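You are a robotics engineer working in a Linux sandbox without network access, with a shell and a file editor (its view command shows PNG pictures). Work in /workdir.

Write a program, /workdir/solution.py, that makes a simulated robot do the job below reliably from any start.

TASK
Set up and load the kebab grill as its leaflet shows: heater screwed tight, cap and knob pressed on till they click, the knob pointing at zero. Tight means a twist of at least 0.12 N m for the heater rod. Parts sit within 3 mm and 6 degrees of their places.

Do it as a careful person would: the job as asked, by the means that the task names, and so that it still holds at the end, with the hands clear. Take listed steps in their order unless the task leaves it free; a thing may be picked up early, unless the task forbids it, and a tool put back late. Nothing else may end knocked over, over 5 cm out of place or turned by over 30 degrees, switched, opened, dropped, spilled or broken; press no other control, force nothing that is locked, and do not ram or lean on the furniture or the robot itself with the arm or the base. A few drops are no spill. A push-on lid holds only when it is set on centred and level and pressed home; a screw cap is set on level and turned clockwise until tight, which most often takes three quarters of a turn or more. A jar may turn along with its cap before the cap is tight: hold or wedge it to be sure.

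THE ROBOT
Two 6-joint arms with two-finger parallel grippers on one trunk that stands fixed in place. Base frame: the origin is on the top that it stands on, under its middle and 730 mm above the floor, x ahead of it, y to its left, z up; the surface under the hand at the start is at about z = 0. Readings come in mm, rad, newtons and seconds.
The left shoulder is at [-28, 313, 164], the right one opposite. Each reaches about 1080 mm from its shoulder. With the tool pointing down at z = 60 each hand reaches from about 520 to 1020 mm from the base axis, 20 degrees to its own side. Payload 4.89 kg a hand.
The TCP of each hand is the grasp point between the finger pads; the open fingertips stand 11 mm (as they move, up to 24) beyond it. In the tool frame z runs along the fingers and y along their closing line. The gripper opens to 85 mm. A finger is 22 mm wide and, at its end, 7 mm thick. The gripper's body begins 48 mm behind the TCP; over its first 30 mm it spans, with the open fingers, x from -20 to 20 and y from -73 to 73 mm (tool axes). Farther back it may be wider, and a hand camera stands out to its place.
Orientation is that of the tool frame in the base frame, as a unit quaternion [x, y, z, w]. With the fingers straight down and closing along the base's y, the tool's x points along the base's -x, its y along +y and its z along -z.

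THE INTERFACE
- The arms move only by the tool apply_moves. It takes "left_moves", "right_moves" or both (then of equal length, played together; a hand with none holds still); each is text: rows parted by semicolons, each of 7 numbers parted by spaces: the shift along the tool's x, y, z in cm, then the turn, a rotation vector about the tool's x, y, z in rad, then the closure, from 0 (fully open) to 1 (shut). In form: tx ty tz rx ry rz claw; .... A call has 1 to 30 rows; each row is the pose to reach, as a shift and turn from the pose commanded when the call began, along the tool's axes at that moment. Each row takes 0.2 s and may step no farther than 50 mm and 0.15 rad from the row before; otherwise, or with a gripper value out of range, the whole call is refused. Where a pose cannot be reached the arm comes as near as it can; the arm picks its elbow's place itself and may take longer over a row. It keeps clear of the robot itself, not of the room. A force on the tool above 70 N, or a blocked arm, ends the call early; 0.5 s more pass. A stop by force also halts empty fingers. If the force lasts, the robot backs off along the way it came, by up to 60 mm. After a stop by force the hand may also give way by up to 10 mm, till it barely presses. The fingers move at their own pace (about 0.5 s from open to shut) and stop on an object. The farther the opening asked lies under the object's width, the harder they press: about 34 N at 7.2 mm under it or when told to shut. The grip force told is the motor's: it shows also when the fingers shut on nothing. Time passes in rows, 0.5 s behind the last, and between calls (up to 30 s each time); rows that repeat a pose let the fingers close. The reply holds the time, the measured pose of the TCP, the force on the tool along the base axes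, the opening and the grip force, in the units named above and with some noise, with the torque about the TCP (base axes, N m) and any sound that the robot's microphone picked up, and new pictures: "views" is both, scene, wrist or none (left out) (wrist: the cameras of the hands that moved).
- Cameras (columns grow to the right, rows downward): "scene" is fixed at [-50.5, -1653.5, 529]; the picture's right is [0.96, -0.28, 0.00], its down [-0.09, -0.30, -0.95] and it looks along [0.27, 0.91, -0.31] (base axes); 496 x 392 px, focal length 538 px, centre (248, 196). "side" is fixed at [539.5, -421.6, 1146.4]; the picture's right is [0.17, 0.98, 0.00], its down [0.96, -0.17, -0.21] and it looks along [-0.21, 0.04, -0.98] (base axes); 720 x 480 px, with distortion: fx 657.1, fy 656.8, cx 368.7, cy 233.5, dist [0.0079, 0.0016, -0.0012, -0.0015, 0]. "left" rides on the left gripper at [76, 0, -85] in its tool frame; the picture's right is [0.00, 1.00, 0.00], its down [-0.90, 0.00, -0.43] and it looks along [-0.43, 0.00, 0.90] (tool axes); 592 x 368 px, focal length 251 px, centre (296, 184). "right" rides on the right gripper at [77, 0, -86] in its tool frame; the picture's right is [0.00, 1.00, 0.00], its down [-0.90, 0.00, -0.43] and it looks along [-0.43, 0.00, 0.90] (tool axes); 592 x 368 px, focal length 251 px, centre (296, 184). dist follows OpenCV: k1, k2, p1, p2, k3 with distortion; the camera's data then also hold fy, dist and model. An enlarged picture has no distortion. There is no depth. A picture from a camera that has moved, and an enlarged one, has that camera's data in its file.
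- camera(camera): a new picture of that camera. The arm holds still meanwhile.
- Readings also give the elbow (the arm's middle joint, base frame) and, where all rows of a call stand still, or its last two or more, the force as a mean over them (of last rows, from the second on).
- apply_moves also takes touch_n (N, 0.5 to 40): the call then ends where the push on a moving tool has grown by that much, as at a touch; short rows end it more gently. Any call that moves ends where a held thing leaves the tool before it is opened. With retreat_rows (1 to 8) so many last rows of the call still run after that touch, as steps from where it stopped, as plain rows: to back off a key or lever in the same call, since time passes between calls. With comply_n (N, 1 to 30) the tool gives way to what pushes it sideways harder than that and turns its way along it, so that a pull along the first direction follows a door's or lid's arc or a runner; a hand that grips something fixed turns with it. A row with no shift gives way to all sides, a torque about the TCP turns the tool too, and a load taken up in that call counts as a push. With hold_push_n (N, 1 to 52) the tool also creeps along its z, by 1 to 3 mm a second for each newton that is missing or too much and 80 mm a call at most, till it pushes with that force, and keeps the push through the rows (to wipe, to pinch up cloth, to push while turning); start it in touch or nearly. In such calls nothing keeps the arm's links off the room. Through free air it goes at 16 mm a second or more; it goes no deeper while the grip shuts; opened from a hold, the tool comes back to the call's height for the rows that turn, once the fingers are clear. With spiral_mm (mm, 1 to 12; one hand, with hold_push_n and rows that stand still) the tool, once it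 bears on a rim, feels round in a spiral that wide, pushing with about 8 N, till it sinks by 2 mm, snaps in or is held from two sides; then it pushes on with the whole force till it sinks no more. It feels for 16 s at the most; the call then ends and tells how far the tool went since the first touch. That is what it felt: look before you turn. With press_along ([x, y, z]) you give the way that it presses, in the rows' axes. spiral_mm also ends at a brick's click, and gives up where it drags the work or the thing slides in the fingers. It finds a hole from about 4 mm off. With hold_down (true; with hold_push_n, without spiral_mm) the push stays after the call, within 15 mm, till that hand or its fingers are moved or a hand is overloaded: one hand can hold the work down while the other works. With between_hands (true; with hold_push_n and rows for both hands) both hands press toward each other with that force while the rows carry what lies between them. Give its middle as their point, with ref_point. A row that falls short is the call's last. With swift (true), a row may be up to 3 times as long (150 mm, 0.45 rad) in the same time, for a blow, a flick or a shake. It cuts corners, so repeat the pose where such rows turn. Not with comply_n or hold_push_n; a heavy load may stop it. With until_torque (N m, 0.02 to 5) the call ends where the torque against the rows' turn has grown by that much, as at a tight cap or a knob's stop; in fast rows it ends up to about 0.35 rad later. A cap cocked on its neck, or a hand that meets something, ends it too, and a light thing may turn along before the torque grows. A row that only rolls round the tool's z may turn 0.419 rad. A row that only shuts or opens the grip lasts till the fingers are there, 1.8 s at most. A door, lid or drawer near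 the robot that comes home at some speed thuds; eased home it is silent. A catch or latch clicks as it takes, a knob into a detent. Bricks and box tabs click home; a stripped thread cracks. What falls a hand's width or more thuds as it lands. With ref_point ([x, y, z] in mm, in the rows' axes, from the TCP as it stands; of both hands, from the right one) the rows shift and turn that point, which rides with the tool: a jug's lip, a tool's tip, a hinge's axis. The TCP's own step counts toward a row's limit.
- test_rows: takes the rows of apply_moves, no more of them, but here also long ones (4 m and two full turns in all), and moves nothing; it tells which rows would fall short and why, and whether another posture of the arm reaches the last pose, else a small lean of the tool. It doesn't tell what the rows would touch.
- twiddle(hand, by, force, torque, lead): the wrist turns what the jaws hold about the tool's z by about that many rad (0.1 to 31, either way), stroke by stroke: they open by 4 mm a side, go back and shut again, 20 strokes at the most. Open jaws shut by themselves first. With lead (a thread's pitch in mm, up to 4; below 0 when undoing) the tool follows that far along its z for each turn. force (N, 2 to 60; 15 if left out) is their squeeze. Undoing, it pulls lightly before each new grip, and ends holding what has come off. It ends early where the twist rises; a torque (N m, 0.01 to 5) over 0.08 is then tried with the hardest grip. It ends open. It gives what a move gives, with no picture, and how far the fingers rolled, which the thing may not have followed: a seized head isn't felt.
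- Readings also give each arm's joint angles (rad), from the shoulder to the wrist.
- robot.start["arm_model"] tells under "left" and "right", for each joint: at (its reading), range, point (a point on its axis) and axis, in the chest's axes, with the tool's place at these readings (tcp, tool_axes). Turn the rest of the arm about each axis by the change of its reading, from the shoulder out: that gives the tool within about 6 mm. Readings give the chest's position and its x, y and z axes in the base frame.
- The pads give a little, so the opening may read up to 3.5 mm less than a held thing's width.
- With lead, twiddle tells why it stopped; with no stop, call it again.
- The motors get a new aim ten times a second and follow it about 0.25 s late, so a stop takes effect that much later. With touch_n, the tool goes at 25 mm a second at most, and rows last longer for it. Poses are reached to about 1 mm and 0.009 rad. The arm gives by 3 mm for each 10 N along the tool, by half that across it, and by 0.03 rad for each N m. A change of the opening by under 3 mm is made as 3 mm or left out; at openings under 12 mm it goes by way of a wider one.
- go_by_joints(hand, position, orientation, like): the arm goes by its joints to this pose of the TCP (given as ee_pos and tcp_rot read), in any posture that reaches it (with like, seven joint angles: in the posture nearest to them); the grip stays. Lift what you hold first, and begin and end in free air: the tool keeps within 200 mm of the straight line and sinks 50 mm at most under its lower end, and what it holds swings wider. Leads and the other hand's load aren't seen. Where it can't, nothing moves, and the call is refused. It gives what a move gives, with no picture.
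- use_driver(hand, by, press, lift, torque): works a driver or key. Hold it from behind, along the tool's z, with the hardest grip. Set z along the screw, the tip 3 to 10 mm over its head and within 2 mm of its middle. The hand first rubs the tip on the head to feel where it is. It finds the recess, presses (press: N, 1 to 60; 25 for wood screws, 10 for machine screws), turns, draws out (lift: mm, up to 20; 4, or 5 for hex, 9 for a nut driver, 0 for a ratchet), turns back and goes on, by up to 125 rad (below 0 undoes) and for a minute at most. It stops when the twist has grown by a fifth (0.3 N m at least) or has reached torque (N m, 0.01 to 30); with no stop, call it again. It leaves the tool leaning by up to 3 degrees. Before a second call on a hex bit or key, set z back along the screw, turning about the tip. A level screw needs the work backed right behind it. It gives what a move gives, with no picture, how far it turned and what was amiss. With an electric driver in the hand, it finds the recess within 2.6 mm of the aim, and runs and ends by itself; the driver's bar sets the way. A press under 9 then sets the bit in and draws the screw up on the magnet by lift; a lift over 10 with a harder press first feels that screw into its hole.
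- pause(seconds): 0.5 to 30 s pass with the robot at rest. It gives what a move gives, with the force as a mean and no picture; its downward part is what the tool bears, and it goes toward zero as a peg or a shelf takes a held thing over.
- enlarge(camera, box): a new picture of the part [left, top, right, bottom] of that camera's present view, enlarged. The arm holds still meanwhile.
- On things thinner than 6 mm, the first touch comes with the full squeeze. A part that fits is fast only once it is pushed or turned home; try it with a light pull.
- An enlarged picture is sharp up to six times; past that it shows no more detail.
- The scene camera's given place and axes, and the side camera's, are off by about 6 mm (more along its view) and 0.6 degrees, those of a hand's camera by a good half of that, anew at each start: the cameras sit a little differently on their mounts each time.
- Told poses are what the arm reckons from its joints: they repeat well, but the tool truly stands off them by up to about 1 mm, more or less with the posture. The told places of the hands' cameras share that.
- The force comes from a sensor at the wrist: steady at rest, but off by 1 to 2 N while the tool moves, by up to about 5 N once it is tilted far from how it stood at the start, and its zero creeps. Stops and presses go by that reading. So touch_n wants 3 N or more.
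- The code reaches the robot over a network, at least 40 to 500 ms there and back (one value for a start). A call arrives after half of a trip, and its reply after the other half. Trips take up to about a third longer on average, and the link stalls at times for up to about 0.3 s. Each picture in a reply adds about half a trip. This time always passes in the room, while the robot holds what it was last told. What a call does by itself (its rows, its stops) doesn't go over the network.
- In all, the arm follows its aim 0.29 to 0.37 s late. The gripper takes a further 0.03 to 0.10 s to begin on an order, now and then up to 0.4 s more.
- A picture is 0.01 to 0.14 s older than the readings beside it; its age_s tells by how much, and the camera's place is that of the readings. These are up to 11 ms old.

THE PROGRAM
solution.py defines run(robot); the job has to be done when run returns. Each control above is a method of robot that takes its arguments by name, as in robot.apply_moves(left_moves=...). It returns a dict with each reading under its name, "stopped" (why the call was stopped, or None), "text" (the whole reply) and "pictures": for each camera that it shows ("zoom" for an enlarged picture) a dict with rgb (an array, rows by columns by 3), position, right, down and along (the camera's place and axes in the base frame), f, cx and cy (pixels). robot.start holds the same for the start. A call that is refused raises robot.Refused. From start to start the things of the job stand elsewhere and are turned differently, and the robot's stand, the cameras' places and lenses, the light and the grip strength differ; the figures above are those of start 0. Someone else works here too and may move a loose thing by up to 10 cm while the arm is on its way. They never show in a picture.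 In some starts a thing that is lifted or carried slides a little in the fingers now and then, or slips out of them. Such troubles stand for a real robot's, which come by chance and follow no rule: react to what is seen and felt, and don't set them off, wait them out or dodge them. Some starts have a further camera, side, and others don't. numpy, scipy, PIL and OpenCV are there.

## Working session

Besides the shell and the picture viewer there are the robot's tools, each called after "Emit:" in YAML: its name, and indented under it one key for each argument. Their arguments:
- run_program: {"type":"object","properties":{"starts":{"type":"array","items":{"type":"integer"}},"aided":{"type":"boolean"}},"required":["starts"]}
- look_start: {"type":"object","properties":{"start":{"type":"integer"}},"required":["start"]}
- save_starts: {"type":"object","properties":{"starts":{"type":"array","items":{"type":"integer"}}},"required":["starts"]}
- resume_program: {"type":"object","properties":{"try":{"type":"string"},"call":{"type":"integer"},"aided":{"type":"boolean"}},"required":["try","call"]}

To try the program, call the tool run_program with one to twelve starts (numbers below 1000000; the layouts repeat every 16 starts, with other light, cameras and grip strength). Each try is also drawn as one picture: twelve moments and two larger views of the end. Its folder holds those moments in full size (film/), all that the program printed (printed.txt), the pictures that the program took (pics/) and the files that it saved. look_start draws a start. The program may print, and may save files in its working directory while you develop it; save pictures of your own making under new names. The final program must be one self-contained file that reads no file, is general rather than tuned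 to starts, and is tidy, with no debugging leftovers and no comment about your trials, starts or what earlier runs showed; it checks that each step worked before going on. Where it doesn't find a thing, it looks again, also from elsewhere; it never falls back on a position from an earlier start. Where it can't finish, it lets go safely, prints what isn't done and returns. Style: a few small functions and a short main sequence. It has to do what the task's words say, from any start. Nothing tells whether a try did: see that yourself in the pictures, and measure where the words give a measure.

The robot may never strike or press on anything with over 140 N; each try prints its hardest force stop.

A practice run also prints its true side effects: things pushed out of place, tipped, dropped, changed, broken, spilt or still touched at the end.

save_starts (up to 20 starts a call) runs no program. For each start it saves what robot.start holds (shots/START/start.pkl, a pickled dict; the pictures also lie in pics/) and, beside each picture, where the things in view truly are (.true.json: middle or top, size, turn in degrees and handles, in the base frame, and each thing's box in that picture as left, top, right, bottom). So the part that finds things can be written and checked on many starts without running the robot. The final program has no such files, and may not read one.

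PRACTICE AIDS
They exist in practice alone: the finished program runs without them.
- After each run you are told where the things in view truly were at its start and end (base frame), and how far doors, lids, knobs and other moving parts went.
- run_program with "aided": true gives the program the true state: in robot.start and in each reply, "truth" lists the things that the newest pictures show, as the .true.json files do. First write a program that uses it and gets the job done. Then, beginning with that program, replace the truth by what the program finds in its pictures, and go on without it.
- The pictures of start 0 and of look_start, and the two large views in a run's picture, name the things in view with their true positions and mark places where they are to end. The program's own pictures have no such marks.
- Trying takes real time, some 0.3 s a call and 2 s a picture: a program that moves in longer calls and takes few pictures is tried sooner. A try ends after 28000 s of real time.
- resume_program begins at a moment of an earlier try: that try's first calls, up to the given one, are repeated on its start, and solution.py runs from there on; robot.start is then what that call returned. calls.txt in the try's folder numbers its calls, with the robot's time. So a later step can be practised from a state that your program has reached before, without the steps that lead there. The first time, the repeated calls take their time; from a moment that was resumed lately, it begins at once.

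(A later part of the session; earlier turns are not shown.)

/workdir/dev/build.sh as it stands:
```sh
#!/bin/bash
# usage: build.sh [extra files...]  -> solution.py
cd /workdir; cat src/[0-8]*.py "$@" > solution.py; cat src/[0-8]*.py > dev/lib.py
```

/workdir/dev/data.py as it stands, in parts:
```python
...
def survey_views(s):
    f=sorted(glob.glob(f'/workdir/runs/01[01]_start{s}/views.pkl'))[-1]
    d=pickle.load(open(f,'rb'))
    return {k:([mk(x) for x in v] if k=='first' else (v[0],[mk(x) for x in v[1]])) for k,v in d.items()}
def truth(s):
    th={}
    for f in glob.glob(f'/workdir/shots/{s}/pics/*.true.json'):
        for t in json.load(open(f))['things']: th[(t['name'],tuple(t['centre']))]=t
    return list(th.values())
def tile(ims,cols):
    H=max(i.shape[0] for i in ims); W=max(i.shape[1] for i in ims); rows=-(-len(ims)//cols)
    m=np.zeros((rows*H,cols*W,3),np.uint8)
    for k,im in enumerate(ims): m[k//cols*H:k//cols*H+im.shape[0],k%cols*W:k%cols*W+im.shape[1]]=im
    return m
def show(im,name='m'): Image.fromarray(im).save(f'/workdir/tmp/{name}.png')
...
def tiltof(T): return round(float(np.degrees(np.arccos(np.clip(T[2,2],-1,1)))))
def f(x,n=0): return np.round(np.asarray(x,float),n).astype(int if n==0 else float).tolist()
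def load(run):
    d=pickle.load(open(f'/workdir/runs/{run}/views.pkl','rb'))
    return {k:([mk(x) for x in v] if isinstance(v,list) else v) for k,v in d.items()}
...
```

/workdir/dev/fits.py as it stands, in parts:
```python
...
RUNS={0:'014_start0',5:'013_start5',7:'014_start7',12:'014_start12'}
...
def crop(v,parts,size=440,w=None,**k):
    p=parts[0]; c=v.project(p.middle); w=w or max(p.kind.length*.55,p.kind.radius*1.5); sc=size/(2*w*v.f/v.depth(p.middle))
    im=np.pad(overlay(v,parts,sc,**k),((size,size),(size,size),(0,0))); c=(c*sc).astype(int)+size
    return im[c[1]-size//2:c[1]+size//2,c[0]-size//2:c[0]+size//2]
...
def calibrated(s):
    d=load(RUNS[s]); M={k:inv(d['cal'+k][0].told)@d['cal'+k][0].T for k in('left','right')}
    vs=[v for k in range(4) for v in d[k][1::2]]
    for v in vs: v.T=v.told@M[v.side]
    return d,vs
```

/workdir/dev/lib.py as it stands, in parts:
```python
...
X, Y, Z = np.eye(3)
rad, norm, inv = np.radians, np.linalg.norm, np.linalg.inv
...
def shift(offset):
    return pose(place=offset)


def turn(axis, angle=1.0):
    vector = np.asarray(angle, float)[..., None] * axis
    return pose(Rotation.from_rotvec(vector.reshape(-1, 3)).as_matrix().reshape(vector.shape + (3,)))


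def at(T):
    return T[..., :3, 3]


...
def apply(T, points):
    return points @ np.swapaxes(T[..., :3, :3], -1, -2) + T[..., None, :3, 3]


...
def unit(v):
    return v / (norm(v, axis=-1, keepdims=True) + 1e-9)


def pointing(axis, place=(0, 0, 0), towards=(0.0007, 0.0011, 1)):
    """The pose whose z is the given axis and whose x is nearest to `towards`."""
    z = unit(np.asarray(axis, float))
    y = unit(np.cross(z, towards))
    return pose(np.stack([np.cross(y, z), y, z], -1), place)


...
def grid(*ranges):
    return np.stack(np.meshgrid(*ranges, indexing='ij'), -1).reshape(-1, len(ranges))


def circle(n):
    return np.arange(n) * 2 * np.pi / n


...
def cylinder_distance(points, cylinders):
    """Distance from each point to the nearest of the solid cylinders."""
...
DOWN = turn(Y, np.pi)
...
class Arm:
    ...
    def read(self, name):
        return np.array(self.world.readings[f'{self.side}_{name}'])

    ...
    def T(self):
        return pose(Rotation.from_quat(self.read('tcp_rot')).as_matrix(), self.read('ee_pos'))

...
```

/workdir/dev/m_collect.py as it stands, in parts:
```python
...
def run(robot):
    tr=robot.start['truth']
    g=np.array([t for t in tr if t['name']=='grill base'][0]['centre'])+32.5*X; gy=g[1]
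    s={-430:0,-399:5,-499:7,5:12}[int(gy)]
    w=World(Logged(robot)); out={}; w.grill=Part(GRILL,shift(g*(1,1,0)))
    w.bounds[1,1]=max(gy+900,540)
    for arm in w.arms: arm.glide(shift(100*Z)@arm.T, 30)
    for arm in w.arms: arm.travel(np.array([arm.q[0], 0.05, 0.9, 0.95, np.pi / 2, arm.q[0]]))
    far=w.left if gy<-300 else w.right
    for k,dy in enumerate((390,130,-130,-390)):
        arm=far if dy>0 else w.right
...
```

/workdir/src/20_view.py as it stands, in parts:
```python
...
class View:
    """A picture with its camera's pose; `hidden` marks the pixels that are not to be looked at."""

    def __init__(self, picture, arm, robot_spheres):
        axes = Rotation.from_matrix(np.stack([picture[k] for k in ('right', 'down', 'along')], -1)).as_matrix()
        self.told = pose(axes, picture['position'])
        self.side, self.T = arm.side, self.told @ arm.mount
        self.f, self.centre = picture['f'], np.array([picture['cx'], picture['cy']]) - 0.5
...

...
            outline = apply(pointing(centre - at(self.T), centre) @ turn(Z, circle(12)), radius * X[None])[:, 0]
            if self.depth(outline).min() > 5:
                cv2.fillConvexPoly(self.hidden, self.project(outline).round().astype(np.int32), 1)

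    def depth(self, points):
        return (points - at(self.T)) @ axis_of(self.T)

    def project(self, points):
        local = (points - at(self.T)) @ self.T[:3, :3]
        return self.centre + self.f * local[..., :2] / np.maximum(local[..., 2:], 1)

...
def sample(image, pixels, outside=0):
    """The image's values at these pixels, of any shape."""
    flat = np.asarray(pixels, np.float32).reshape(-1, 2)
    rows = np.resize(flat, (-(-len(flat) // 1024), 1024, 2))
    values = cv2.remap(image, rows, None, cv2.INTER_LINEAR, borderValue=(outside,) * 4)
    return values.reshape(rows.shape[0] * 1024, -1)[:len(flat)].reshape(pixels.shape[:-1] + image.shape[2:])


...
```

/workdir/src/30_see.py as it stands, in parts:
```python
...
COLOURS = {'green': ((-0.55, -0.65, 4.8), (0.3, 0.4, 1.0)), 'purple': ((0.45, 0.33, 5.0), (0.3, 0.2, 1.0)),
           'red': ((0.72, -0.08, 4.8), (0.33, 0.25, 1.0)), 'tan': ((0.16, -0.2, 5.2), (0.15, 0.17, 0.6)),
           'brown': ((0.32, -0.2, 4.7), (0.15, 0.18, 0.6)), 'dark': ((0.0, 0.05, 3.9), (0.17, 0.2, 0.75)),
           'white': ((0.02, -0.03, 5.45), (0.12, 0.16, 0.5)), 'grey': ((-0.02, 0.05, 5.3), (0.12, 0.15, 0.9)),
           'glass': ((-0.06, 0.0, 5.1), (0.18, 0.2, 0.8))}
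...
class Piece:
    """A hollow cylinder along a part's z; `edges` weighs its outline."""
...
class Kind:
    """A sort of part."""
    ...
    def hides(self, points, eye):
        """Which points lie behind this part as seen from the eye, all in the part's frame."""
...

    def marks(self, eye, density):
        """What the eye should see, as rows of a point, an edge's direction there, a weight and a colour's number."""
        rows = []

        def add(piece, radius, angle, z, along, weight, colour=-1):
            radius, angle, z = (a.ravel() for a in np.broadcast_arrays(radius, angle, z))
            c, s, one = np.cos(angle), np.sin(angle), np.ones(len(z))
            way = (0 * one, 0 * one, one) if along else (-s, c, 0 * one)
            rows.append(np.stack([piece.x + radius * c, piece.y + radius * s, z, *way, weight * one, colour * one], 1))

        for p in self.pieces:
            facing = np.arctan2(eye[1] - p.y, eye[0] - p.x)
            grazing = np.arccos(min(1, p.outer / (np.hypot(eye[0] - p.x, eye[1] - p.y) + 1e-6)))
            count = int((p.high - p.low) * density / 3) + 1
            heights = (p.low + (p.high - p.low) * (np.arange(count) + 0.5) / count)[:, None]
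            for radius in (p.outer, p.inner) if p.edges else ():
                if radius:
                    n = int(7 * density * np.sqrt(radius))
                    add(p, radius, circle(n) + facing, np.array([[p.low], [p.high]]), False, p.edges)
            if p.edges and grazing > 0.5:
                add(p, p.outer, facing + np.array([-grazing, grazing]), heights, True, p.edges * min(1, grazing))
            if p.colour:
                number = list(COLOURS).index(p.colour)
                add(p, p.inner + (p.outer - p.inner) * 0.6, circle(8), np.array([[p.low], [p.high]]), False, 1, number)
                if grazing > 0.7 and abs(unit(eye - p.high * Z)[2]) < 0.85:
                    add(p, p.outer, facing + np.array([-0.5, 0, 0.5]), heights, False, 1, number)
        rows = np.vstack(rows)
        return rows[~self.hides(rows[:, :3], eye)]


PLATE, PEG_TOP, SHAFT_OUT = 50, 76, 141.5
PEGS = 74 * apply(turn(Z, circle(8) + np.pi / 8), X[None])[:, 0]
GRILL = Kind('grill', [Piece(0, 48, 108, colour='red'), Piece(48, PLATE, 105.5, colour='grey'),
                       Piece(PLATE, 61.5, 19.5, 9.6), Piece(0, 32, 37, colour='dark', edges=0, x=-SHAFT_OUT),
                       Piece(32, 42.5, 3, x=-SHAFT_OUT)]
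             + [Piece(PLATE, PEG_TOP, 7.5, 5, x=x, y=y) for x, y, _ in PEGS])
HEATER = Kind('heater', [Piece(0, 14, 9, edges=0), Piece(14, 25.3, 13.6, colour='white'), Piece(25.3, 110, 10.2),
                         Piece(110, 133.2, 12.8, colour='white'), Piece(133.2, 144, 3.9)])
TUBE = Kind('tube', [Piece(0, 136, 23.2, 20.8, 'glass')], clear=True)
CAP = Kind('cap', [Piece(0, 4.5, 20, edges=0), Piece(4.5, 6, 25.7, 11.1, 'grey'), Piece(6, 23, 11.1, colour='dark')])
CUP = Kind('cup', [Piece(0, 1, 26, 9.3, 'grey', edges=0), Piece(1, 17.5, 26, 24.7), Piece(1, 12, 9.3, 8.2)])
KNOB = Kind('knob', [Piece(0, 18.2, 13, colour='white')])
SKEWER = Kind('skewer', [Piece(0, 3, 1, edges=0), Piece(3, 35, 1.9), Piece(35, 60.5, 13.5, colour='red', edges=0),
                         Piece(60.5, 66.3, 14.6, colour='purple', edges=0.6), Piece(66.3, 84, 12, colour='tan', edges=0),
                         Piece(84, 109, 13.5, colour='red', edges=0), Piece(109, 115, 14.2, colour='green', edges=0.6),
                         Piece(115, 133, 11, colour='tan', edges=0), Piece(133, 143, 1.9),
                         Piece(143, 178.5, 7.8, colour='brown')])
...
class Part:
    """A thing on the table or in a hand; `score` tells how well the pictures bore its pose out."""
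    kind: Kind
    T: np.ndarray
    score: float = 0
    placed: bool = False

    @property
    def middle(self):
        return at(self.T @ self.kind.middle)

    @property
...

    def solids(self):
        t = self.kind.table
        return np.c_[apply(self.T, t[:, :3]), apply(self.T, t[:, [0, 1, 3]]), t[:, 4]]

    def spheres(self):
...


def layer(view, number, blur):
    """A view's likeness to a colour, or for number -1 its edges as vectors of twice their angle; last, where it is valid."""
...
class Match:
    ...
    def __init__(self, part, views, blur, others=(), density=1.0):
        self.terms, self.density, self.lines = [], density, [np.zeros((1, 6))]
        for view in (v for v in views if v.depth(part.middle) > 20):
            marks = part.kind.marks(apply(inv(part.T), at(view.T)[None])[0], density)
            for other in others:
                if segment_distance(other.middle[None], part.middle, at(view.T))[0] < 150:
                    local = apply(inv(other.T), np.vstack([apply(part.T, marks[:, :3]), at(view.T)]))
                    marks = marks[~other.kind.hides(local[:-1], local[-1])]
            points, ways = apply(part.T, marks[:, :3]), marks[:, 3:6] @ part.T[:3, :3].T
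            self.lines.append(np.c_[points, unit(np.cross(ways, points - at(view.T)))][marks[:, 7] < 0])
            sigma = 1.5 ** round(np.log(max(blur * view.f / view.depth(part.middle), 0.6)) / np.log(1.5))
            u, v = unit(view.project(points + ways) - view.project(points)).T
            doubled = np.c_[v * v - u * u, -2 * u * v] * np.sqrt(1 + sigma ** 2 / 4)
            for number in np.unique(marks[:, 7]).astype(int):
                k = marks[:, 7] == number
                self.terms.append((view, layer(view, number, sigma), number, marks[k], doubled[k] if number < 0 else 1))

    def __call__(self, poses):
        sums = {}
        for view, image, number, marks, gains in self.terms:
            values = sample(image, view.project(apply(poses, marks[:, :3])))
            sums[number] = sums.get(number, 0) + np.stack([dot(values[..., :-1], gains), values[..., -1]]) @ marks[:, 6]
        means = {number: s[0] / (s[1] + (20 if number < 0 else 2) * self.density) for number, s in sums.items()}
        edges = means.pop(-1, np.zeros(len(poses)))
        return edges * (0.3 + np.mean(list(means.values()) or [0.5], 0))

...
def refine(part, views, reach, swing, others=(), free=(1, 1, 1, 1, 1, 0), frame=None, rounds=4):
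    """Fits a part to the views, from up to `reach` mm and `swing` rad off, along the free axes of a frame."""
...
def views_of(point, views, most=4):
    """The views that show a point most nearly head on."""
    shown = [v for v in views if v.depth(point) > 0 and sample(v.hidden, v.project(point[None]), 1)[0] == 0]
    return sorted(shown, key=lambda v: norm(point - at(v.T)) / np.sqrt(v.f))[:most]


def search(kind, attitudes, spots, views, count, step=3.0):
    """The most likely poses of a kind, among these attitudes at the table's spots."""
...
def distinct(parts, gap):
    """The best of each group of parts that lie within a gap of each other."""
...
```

View /workdir/tmp/m.png

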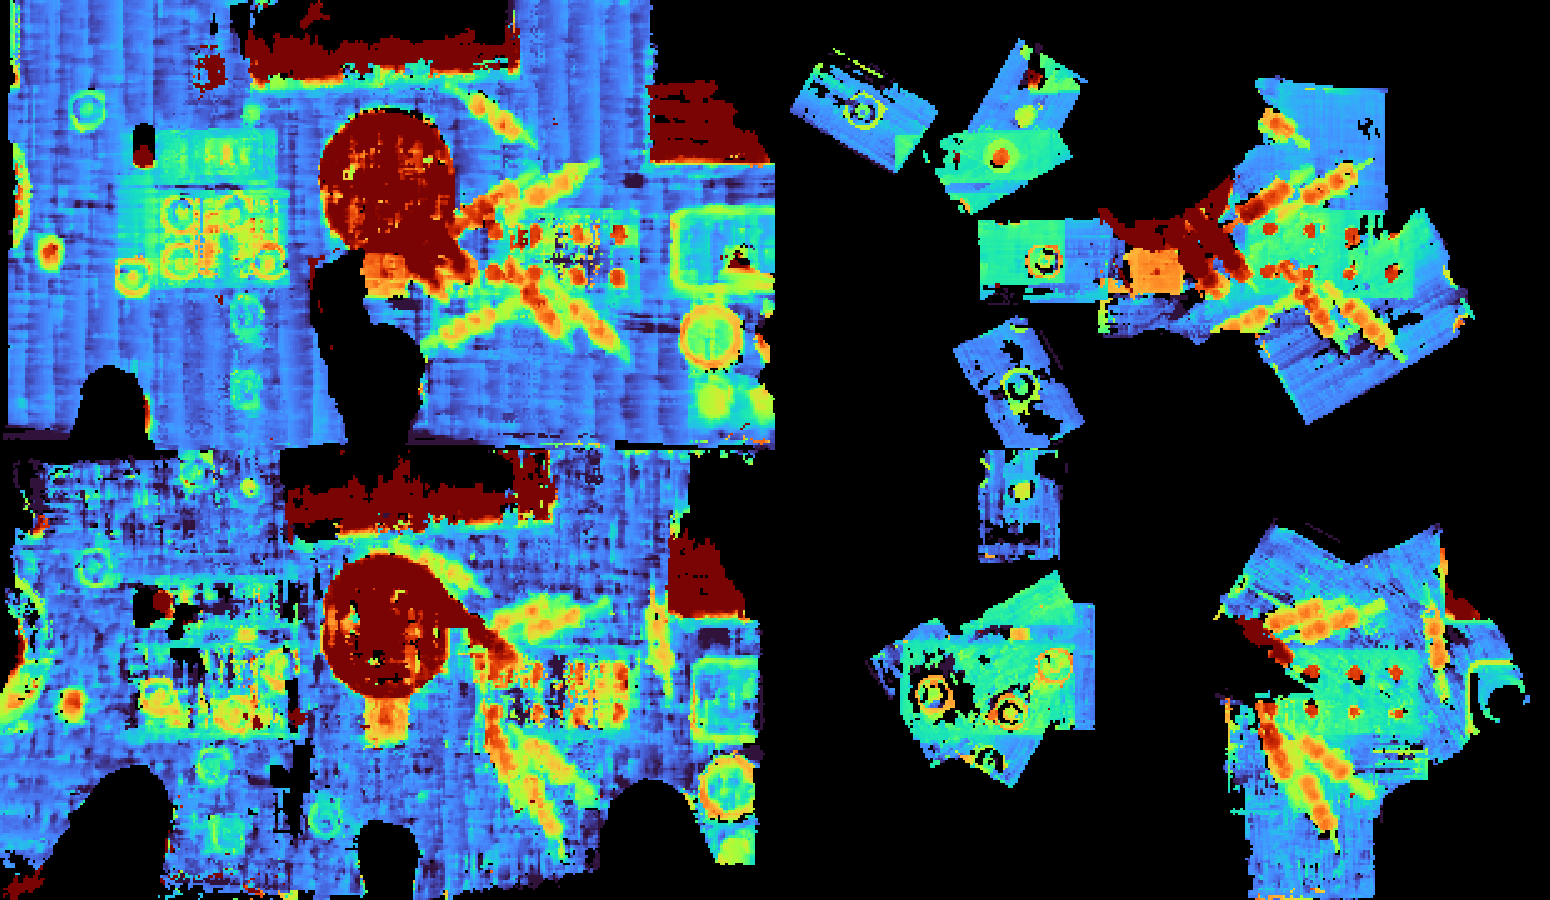

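```bash
cd /workdir && python3 - <<'E'
import re
p='src/30_see.py'; s=open(p).read()
s=s.replace('''RACK = Kind('rack', [Piece(10, 30, 9, 3, 'tan', x=x, y=y) for x in (-33, 33) for y in (-90, -30, 30, 90)])
''','')
s=s.replace('''    def solids(self):
        t = self.kind.table
        return np.c_[apply(self.T, t[:, :3]), apply(self.T, t[:, [0, 1, 3]]), t[:, 4]]
''','''    @property
    def upright(self):
        return self.T[2, 2] > 0.8

    def solids(self):
        t = self.kind.table
        return np.c_[apply(self.T, t[:, :3]), apply(self.T, t[:, [0, 1, 3]]), t[:, 4]]

    def spheres(self):
        """Spheres (x, y, z, radius) that about cover the part."""
        length, radius = self.kind.length, min(self.kind.radius, self.kind.length / 2)
        ring = (self.kind.radius - radius) * apply(turn(Z, circle(8)), X[None])[:, 0]
        heights = np.linspace(0.8 * radius, length - 0.8 * radius, int(length / radius * 0.8))
        centres = np.unique((ring + np.outer(heights, Z)[:, None]).reshape(-1, 3), axis=0)
        return np.c_[apply(self.T, centres), np.full(len(centres), radius + 1)]
''')
open(p,'w').write(s)
p='src/20_view.py'; s=open(p).read()
s=s.replace('''        self.rgb = picture['rgb']
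        self.hidden = np.zeros(self.rgb.shape[:2], np.uint8)
        self.cache = {}
        for sphere in robot_spheres:
            self.hide(sphere[:3], sphere[3])

    def hide(self, centre, radius):
        outline = apply(pointing(centre - at(self.T), centre) @ turn(Z, circle(12)), radius * X[None])[:, 0]
        if self.depth(outline).min() > 5:
            cv2.fillConvexPoly(self.hidden, self.project(outline).round().astype(np.int32), 1)
''','''        self.rgb, self.robot = picture['rgb'], robot_spheres
        self.hide(())

    def hide(self, parts):
        """Marks the robot and these parts as hidden."""
        self.hidden, self.cache = np.zeros(self.rgb.shape[:2], np.uint8), {}
        for *centre, radius in np.vstack([self.robot] + [part.spheres() + (0, 0, 0, 3) for part in parts]):
            outline = apply(pointing(centre - at(self.T), centre) @ turn(Z, circle(12)), radius * X[None])[:, 0]
            if self.depth(outline).min() > 5:
                cv2.fillConvexPoly(self.hidden, self.project(outline).round().astype(np.int32), 1)
''').replace("`hidden` marks the pixels that show the robot itself.","`hidden` marks the pixels that are not to be looked at.")
open(p,'w').write(s)
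E
cat > src/35_detect.py <<'E'


# How many there are of each kind, and the least score that counts as seeing one, in the order of their claims.
STOCK = {CAP: (1, 0.36), HEATER: (1, 0.3), KNOB: (1, 0.38), CUP: (8, 0.27), TUBE: (1, 0.1), SKEWER: (8, 0.15)}


def lying(kind, count):
    return shift(kind.radius * Z) @ turn(Z, circle(count)) @ turn(Y, np.pi / 2) @ inv(kind.middle)


def attitudes_of(kind):
    """The ways in which a kind may rest, in groups from the most likely on."""
    standing, over = [np.eye(4)], [shift(kind.length * Z) @ DOWN]
    if kind is SKEWER:
        pitch, yaw = grid([0, 0.35], circle(24)).T
        return [turn(Z, yaw) @ turn(Y, np.pi / 2 - pitch) @ shift(-112 * Z)]
    return {HEATER: [[shift(7 * Z)], lying(kind, 32)], TUBE: [[*standing, *lying(kind, 36)[:18]]],
            KNOB: [standing, lying(kind, 16)[:8]]}.get(kind, [standing, over])


def spots_for(kind, views, box):
    """Where to search in a box (two corners); a skewer is searched for by its green ring."""
    step = 5 if kind is TUBE else 3
    spots = grid(*(np.arange(*ends, step) for ends in np.transpose(box)), [15, 35, 55] if kind is SKEWER else [5])
    if kind is not SKEWER:
        return spots, step
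    green = sum(sample(layer(view, 0, 1), view.project(spots)) for view in views)
    return spots[green[:, 0] > 0.35 * green[:, 1] + 0.1], step


def overlap(part, others):
    return any(cylinder_distance(a.middle[None], b.solids())[0] < 4 for other in others for a, b in ((part, other), (other, part)))


def detect(kind, views, box, known, wanted):
    """Up to `wanted` parts of a kind that the views show within a box, besides the known things."""
    for view in views:
        view.hide([part for part in known if kind in (TUBE, KNOB) and part.kind is not GRILL])
    found, (spots, step) = [], spots_for(kind, views, box)
    for attitudes in attitudes_of(kind):
        if len(found) < wanted and len(spots):
            rough = search(kind, attitudes, spots, views, 80, step)
            rough = [part for part in rough if not overlap(part, known)][:3 * wanted + 5]
            fits = [refine(part, views_of(part.middle, views), 9, 0.25 if kind.radius < 15 or kind is CUP else 0.08, known)
                    for part in rough]
            for part in sorted(fits, key=lambda p: -p.score):
                if len(found) < wanted and part.score > STOCK[kind][1] and not overlap(part, known + found):
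                    found.append(part)
            DEBUG.append((kind.name, [round(float(p.score), 2) for p in found], [round(float(p.score), 2) for p in sorted(fits, key=lambda p: -p.score) if not overlap(p, known + found)][:2]))
    for view in views:
        view.hide(())
    return found
DEBUG=[]
E
dev/build.sh
cat >> dev/data.py <<'E'
def _hide(self,parts):
    if not hasattr(self,'robot'):
        self.base=self.hidden.copy(); self.robot=np.zeros((0,4))
    _h(self,parts)
    if hasattr(self,'base'): self.hidden|=self.base
_h=View.hide; View.hide=_hide
E
cat > tmp/t.py <<'E'
import sys; sys.path.insert(0,'dev')
from fits import *
for s in map(int,sys.argv[1:]):
    if s in RUNS: vs=calibrated(s)[1]
    else: d=survey_views(s); vs=[v for k in range(4) if k in d for v in d[k][1] if v.f>300]
    g=[t for t in truth(s) if t['name']=='grill base'][0]['centre']; gy=g[1]
    known=[Part(GRILL,shift((g[0]+32,gy,0)))]; t=time.time(); DEBUG.clear()
    for kind,(n,_) in STOCK.items():
        box=[(0,gy-600),(640,gy+200)] if kind is SKEWER else [(-40,gy+40),(680,gy+620)]
        known+=detect(kind,vs,box,known,n)
    print(s,round(time.time()-t),' | '.join(f'{k[:3]} {a if len(a)<3 else (len(a),a[-2:])} {b}' for k,a,b in DEBUG).replace('0.','.'))
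    print('    tube',[(f(p.middle-gy*Y),tiltof(p.T)) for p in known if p.kind is TUBE])
    pickle.dump([(p.kind.name,p.T,p.score) for p in known],open(f'tmp/stock{s}.pkl','wb'))
E
(python3 tmp/t.py 0 1 2 3 4 5 6 7 > tmp/a.txt 2>&1 &  python3 tmp/t.py 8 9 10 11 12 13 14 15 > tmp/b.txt 2>&1; wait); cat tmp/a.txt tmp/b.txt
```

```text
0 27 cap [.63] [.52, .51] | hea [.41] [.2, .19] | kno [.56] [.26, .24] | cup (8, [.72, .61]) [.17, .16] | tub [.37] [.35, .0] | ske (8, [.32, .31]) [.11, .1]
    tube [([636, 81, 61], 3)]
1 26 cap [.84] [.47, .43] | hea [.56] [.23, .23] | kno [.49] [.33, .28] | cup (8, [.68, .41]) [.15, .14] | tub [.35] [.33, .33] | ske (8, [.31, .22]) [.12, .06]
    tube [([425, 310, 73], 1)]
2 28 cap [.75] [.51, .5] | hea [.65] [.23, .19] | kno [.7] [.31, .31] | cup (8, [.69, .57]) [.18, .17] | tub [.43] [.38, .33] | ske (8, [.29, .29]) [.14, .07]
    tube [([671, 152, 20], 87)]
3 28 cap [.65] [.46, .43] | hea [.62] [.2, .19] | kno [.75] [.3, .3] | cup (8, [.62, .62]) [.18, .17] | tub [.35] [.34, .33] | ske (8, [.32, .31]) [.23, .16]
    tube [([590, 154, 35], 83)]
4 30 cap [.7] [.51, .5] | hea [.55] [.33, .31] | kno [.75] [.27, .26] | cup (7, [.39, .34]) [.23, .18] | cup (7, [.39, .34]) [.25, .17] | tub [.45] [.43, .39] | ske (8, [.27, .27]) [.26, .26]
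    tube [([668, 125, 21], 89)]
5 28 cap [.89] [.53, .43] | hea [.67] [.24, .21] | kno [.76] [.27, .22] | cup (8, [.57, .53]) [.18, .15] | tub [.5] [.35, .26] | ske (8, [.28, .28]) [.1, .08]
    tube [([186, 506, 22], 90)]
6 27 cap [.58] [.52, .44] | hea [.62] [.19, .14] | kno [.71] [.3, .23] | cup (8, [.39, .35]) [.26, .25] | tub [.62] [.42, .39] | ske (8, [.3, .29]) [.07]
    tube [([581, 578, 38], 74)]
7 26 cap [.74] [.55, .49] | hea [.69] [.24, .21] | kno [.75] [.3, .27] | cup (8, [.76, .64]) [.18, .17] | tub [.47] [.33, .31] | ske (8, [.28, .22]) [.21, .21]
    tube [([218, 226, 32], 90)]
8 29 cap [.88] [.5, .47] | hea [.68] [.2, .18] | kno [.77] [.3, .27] | cup (8, [.71, .7]) [.18, .16] | tub [.37] [.36, .33] | ske (8, [.32, .26]) [.21, .08]
    tube [([348, 282, 84], 1)]
9 26 cap [.77] [.57, .57] | hea [.66] [.22, .2] | kno [.78] [.27, .24] | cup (8, [.71, .71]) [.18, .17] | tub [.42] [.4, .39] | ske (8, [.29, .28]) [.27, .26]
    tube [([534, 150, 23], 93)]
10 29 cap [.78] [.49, .49] | hea [.63] [.2, .19] | kno [.73] [.31, .3] | cup (8, [.63, .59]) [.16, .15] | tub [.35] [.3, .29] | ske (8, [.31, .27]) [.23, .23]
    tube [([504, 157, 24], 96)]
11 29 cap [.63] [.49, .47] | hea [.69] [.31, .21] | kno [.75] [.37, .26] | cup (8, [.59, .5]) [.17, .16] | tub [.44] [.42, .4] | ske (7, [.3, .26]) [.11, .1]
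    tube [([664, 160, 23], 86)]
12 31 cap [.9] [.44, .43] | hea [.64] [.19, .16] | kno [.5] [.3, .3] | cup (8, [.56, .47]) [.17, .16] | tub [.44] [.36, .31] | ske (8, [.28, .25]) [.12, .07]
    tube [([579, 564, 33], 88)]
13 28 cap [.51] [.38, .38] | hea [.57] [.25, .22] | kno [.43] [.31, .29] | cup (8, [.41, .39]) [.19, .15] | tub [.34] [.28, .0] | ske (8, [.28, .25]) [.2, .19]
    tube [([383, 86, 71], 4)]
14 27 cap [.88] [.52, .48] | hea [.45] [.27, .2] | kno [.7] [.25, .25] | cup (8, [.74, .31]) [.19, .18] | tub [.41] [.33, .33] | ske (8, [.24, .18]) [.07, .07]
    tube [([594, 276, 33], 74)]
15 29 cap [.49] [.42, .4] | hea [.64] [.3, .23] | kno [.52] [.32, .3] | cup (8, [.4, .35]) [.16, .13] | tub [.49] [.35, .0] | ske (8, [.25, .25]) [.23, .15]
    tube [([577, 566, 40], 76)]
```

```bash
cd /workdir && python3 - <<'E'
p='src/30_see.py'; s=open(p).read()
s=s.replace('''                add(p, p.outer, facing + np.array([-grazing, grazing]), heights, True, p.edges * min(1, grazing))''','''                add(p, p.outer, facing + np.array([-grazing, grazing]), heights, True, p.edges * min(1, grazing), -1 - self.clear)''')
s=s.replace("self.terms.append((view, layer(view, number, sigma), number,","self.terms.append((view, layer(view, max(number, -1), sigma), number,")
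open(p,'w').write(s)
p='src/35_detect.py'; s=open(p).read()
s=s.replace("TUBE: [[*standing, *lying(kind, 36)[:18]]]","TUBE: [standing, lying(kind, 36)[:18]]")
open(p,'w').write(s)
E
dev/build.sh
cat > tmp/t2.py <<'E'
import sys; sys.path.insert(0,'dev')
from fits import *
K={k.name:k for k in list(STOCK)+[GRILL]}
ims=[]
for s in map(int,sys.argv[2:]):
    if s in RUNS: vs=calibrated(s)[1]
    else: d=survey_views(s); vs=[v for k in range(4) if k in d for v in d[k][1] if v.f>300]
    known=[Part(K[n],T,sc) for n,T,sc in pickle.load(open(f'tmp/stock{s}.pkl','rb')) if n not in('tube','skewer')]
    gy=known[0].T[1,3]; box=[(-40,gy+40),(680,gy+620)]
    for v in vs: v.hide(known[1:])
    spots,step=spots_for(TUBE,vs,box); line=f'{s}'; best=[]
    for att in attitudes_of(TUBE):
        rough=[p for p in search(TUBE,att,spots,vs,80,step) if not overlap(p,known)][:8]
        fits=distinct([refine(p,views_of(p.middle,vs),9,0.08,known) for p in rough],30)
        line+=' | '+' '.join(f'{p.score:.2f}{f(p.middle-gy*Y)}'.replace(', ',',') for p in fits[:3]); best.append(fits[0])
    print(line)
    p=max(best,key=lambda p:p.score); ims.append(crop(views_of(p.middle,vs)[0],[p],190,dens=0.4))
pickle.dump(ims,open(f'tmp/ims{sys.argv[1]}.pkl','wb'))
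E
(python3 tmp/t2.py a 0 1 2 3 4 5 6 7 > tmp/a.txt 2>&1 &  python3 tmp/t2.py b 8 9 10 11 12 13 14 15 > tmp/b.txt 2>&1; wait); cat tmp/a.txt tmp/b.txt
python3 -c "
import sys; sys.path.insert(0,'dev')
from data import *
show(tile(sum([pickle.load(open(f'tmp/ims{k}.pkl','rb')) for k in 'ab'],[]),8))"
```

```text
0 | 0.30[542,284,67] 0.18[254,538,77] 0.14[635,80,68] | 0.40[335,167,20] 0.36[538,145,29] 0.34[609,159,32]
1 | 0.30[425,309,74] 0.15[253,513,80] 0.13[631,140,67] | 0.34[560,200,26] 0.33[408,168,26] 0.25[622,208,42]
2 | 0.31[545,270,73] 0.16[260,506,77] 0.12[27,388,76] | 0.42[653,149,32] 0.35[303,629,28] 0.34[574,138,36]
3 | 0.31[568,294,66] 0.17[255,505,73] 0.15[250,606,86] | 0.33[377,614,26] 0.32[295,623,24] 0.20[530,80,34]
4 | 0.30[488,236,64] 0.15[322,566,69] 0.15[361,570,63] | 0.42[667,125,22] 0.34[565,116,29] 0.34[341,168,30]
5 | 0.17[252,511,75] 0.00[265,600,73] 0.00[344,610,73] | 0.33[187,506,24] 0.28[544,158,23] 0.24[663,182,39]
6 | 0.30[253,159,85] 0.16[258,510,76] 0.11[336,566,65] | 0.48[581,578,38] 0.31[422,209,22] 0.30[292,204,15]
7 | 0.20[374,52,56] 0.17[257,508,75] 0.12[430,601,71] | 0.36[293,636,27] 0.30[380,618,26] 0.29[183,175,24]
Traceback (most recent call last):
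  File "/workdir/tmp/t2.py", line 17, in <module>
    p=max(best,key=lambda p:p.score); ims.append(crop(views_of(p.middle,vs)[0],[p],190,dens=0.4))
                                                      ~~~~~~~~~~~~~~~~~~~~~^^^
IndexError: list index out of range
8 | 0.31[348,282,84] 0.22[326,49,54] 0.15[204,506,75] | 0.41[461,626,34] 0.36[621,622,28] 0.33[250,625,27]
Traceback (most recent call last):
  File "/workdir/tmp/t2.py", line 17, in <module>
    p=max(best,key=lambda p:p.score); ims.append(crop(views_of(p.middle,vs)[0],[p],190,dens=0.4))
                                                      ~~~~~~~~~~~~~~~~~~~~~^^^
IndexError: list index out of rangeTraceback (most recent call last):
  File "<string>", line 4, in <module>
    show(tile(sum([pickle.load(open(f'tmp/ims{k}.pkl','rb')) for k in 'ab'],[]),8))
                               ~~~~^^^^^^^^^^^^^^^^^^^^^^^^
FileNotFoundError: [Errno 2] No such file or directory: 'tmp/imsa.pkl'
```

View /workdir/tmp/m.png

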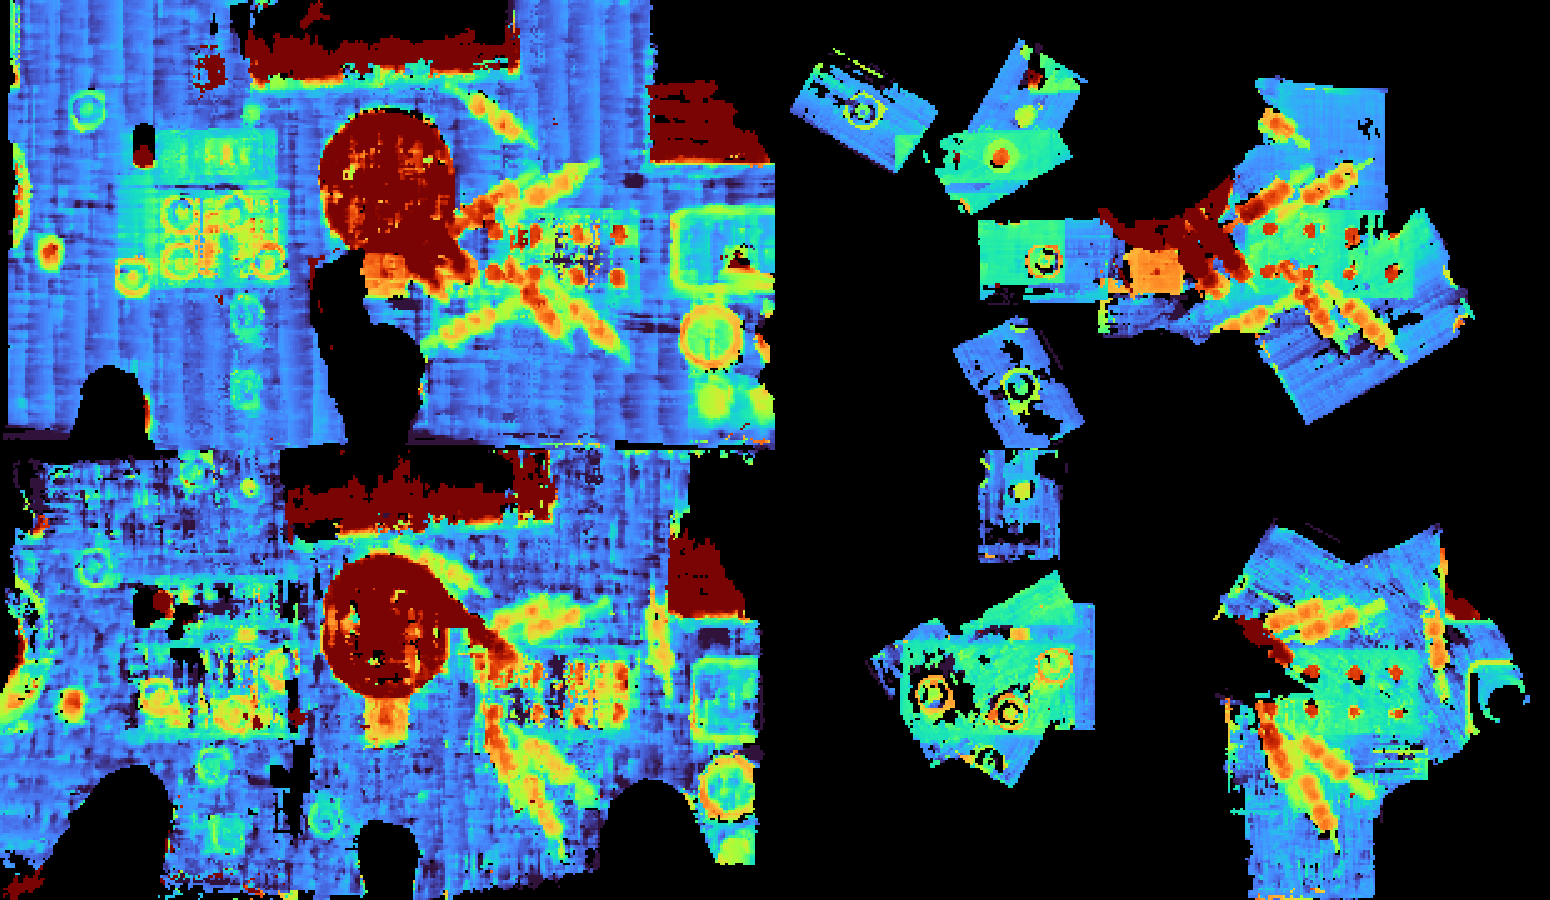

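```bash
cd /workdir && python3 - <<'E'
p='src/30_see.py'; s=open(p).read()
s=s.replace('''                add(p, p.outer, facing + np.array([-grazing, grazing]), heights, True, p.edges * min(1, grazing), -1 - self.clear)''','''                for k, angle in enumerate((facing - grazing, facing + grazing)):
                    add(p, p.outer, angle, heights, True, p.edges * min(1, grazing), -1 - self.clear * (2 + k))''')
s=s.replace('''            for radius in (p.outer, p.inner) if p.edges else ():
                if radius:
                    n = int(7 * density * np.sqrt(radius))
                    add(p, radius, circle(n) + facing, np.array([[p.low], [p.high]]), False, p.edges)
''','''            for radius, (k, z) in product((p.outer, p.inner), enumerate((p.high, p.low))):
                if radius and p.edges:
                    add(p, radius, circle(int(7 * density * np.sqrt(radius))) + facing, z, False, p.edges, -1 - self.clear * k)
''')
s=s.replace('''        """What the eye should see, as rows of a point, an edge's direction there, a weight and a colour's number."""''','''        """What the eye should see, as rows of a point, an edge's direction there, a weight and a colour's number.

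        Edges have numbers below 0; a clear part has one for each rim and side, as all of them have to show."""''')
s=s.replace('''        edges = means.pop(-1, np.zeros(len(poses)))
        return edges * (0.3 + np.mean(list(means.values()) or [0.5], 0))''','''        edges = [np.logaddexp(0, 40 * mean) / 40 for number, mean in means.items() if number < 0] or [np.zeros(len(poses))]
        colours = [mean for number, mean in means.items() if number >= 0] or [0.5]
        return np.prod(edges, 0) ** (1 / len(edges)) * (0.3 + np.mean(colours, 0))''')
open(p,'w').write(s)
E
dev/build.sh; sed -i 's/ims.append(crop(views_of(p.middle,vs)\[0\],\[p\],190,dens=0.4))/ims+=[crop(v,[p],190,dens=0.4) for v in views_of(p.middle,vs)[:1]]/' tmp/t2.py
(python3 tmp/t2.py a 0 1 2 3 4 5 6 7 > tmp/a.txt 2>&1 &  python3 tmp/t2.py b 8 9 10 11 12 13 14 15 > tmp/b.txt 2>&1; wait); cat tmp/a.txt tmp/b.txt
python3 -c "
import sys; sys.path.insert(0,'dev')
from data import *
show(tile(sum([pickle.load(open(f'tmp/ims{k}.pkl','rb')) for k in 'ab'],[]),8))"
```

```text
0 | 0.25[542,284,67] 0.16[635,81,66] 0.14[348,81,74] | 0.19[631,164,21] 0.17[555,145,33] 0.16[582,93,33]
1 | 0.33[425,310,72] 0.22[622,140,53] 0.14[391,82,62] | 0.15[546,193,46] 0.14[262,564,25] 0.14[600,144,31]
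2 | 0.26[544,270,75] 0.22[410,79,61] 0.18[341,75,66] | 0.18[605,188,33] 0.16[663,152,18] 0.15[584,135,42]
3 | 0.26[568,294,68] 0.21[415,579,68] 0.15[443,45,74] | 0.20[574,571,34] 0.16[590,154,34] 0.15[568,91,43]
4 | 0.25[488,236,63] 0.20[374,85,60] 0.16[418,120,67] | 0.21[277,164,44] 0.18[409,577,17] 0.17[576,113,35]
5 | 0.20[189,518,64] 0.18[370,83,69] 0.15[636,94,68] | 0.44[186,506,23] 0.17[598,102,33] 0.14[556,158,40]
6 | 0.33[253,159,85] 0.26[633,108,43] 0.18[369,80,73] | 0.15[589,119,29] 0.14[273,164,30] 0.13[561,166,44]
7 | 0.14[406,576,80] 0.13[559,51,76] 0.13[595,54,75] | 0.44[218,226,32] 0.17[553,43,46] 0.14[513,40,14]
8 | 0.33[348,282,84] 0.22[260,57,59] 0.13[555,68,76] | 0.16[517,134,45] 0.15[530,576,30] 0.14[229,312,24]
9 | 0.32[387,307,76] 0.20[412,75,60] 0.18[400,575,81] | 0.22[274,392,50] 0.19[569,598,30] 0.18[653,149,24]
10 | 0.26[528,331,67] 0.21[597,89,77] 0.20[227,573,68] | 0.19[560,99,38] 0.17[514,156,39] 0.17[638,179,29]
11 | 0.23[311,183,76] 0.21[637,198,68] 0.20[358,85,76] | 0.21[246,593,23] 0.20[437,608,20] 0.17[568,140,34]
12 | 0.26[389,306,78] 0.24[622,141,73] 0.15[421,118,64] | 0.18[550,87,41] 0.15[660,99,17] 0.15[309,553,25]
13 | 0.18[381,87,70] 0.15[521,446,69] 0.14[315,42,78] | 0.16[569,124,32] 0.16[284,384,43] 0.15[367,547,29]
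14 | 0.24[409,84,62] 0.21[396,489,65] 0.13[394,202,67] | 0.14[597,162,30] 0.13[576,141,34] 0.12[600,279,20]
15 | 0.19[322,87,77] 0.19[653,53,75] 0.17[286,75,70] | 0.16[566,149,33] 0.12[585,566,23] 0.11[-39,271,19]
```

```bash
cd /workdir && python3 - <<'E'
p='src/30_see.py'; s=open(p).read()
a=s.index("    def marks(self, eye, density):"); b=s.index("PLATE, PEG_TOP")
s=s[:a]+'''    def marks(self, eye, density):
        """What the eye should see, as rows of a point, an edge's direction there, a weight and a colour's number.

        Edges have numbers below 0. Seen from aside, a clear part has one for each rim and side, as all have to show.
        """
        rows, aside = [], abs(unit(eye - at(self.middle))[2]) < 0.7
        groups = -1 - np.arange(4) * (self.clear and aside)
        faint = 0.3 if self.clear and not aside else 1

        def add(piece, radius, angle, z, along, weight, number):
            radius, angle, z = (a.ravel() for a in np.broadcast_arrays(radius, angle, z))
            c, s, one = np.cos(angle), np.sin(angle), np.ones(len(z))
            way = (0 * one, 0 * one, one) if along else (-s, c, 0 * one)
            rows.append(np.stack([piece.x + radius * c, piece.y + radius * s, z, *way, weight * one, number * one], 1))

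        for p in self.pieces:
            facing = np.arctan2(eye[1] - p.y, eye[0] - p.x)
            grazing = np.arccos(min(1, p.outer / (np.hypot(eye[0] - p.x, eye[1] - p.y) + 1e-6)))
            count = int((p.high - p.low) * density / 3) + 1
            heights = (p.low + (p.high - p.low) * (np.arange(count) + 0.5) / count)[:, None]
            for radius, (z, weight, group) in product((p.outer, p.inner), zip((p.high, p.low), (1, faint), groups)):
                if radius and p.edges:
                    add(p, radius, circle(int(7 * density * np.sqrt(radius))) + facing, z, False, p.edges * weight, group)
            for angle, group in zip((facing - grazing, facing + grazing), groups[2:]):
                if p.edges and grazing > 0.5:
                    add(p, p.outer, angle, heights, True, p.edges * min(1, grazing) * faint, group)
            if p.colour:
                number = list(COLOURS).index(p.colour)
                add(p, p.inner + (p.outer - p.inner) * 0.6, circle(8), np.array([[p.low], [p.high]]), False, 1, number)
                if grazing > 0.7 and abs(unit(eye - p.high * Z)[2]) < 0.85:
                    add(p, p.outer, facing + np.array([-0.5, 0, 0.5]), heights, False, 1, number)
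        rows = np.vstack(rows)
        return rows[~self.hides(rows[:, :3], eye)]


'''+s[b:]
open(p,'w').write(s)
E
dev/build.sh; sed -i 's/v.hide(known\[1:\])/v.hide(known)/' tmp/t2.py
(python3 tmp/t2.py a 0 1 2 3 4 5 6 7 > tmp/a.txt 2>&1 &  python3 tmp/t2.py b 8 9 10 11 12 13 14 15 > tmp/b.txt 2>&1; wait); cat tmp/a.txt tmp/b.txt | sed -E 's/(\| [^|]*\] [^ ]*) [^ ]* (\| [^ ]*).*/\1 \2/'
python3 -c "
import sys; sys.path.insert(0,'dev')
from data import *
show(tile(sum([pickle.load(open(f'tmp/ims{k}.pkl','rb')) for k in 'ab'],[]),8),'m2')"
```

```text
0 | 0.38[543,284,67] 0.31[637,81,61] | 0.19[631,164,21]
1 | 0.39[425,310,74] 0.28[635,141,60] | 0.15[546,193,46]
2 | 0.34[545,270,73] 0.28[653,192,73] | 0.18[605,188,33]
3 | 0.40[569,294,66] 0.32[252,604,55] | 0.20[574,571,34]
4 | 0.41[488,235,64] 0.33[244,615,59] | 0.21[277,164,44]
5 | 0.30[639,94,61] 0.25[565,161,74] | 0.44[186,506,23]
6 | 0.41[251,159,84] 0.28[662,240,59] | 0.15[589,119,29]
7 | 0.26[432,604,60] 0.21[265,596,75] | 0.44[218,226,32]
8 | 0.42[348,282,84] 0.31[383,600,61] | 0.16[517,134,45]
9 | 0.44[386,307,78] 0.33[250,604,57] | 0.22[274,392,50]
10 | 0.35[528,331,70] 0.29[524,159,71] | 0.19[560,99,38]
11 | 0.36[639,198,72] 0.32[436,614,63] | 0.21[246,593,23]
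12 | 0.34[620,141,76] 0.31[389,306,78] | 0.18[550,87,41]
13 | 0.27[572,126,72] 0.22[522,446,69] | 0.16[569,124,32]
14 | 0.28[659,93,66] 0.27[396,489,65] | 0.14[597,162,30]
15 | 0.29[571,150,70] 0.25[422,577,67] | 0.16[566,149,33]
```

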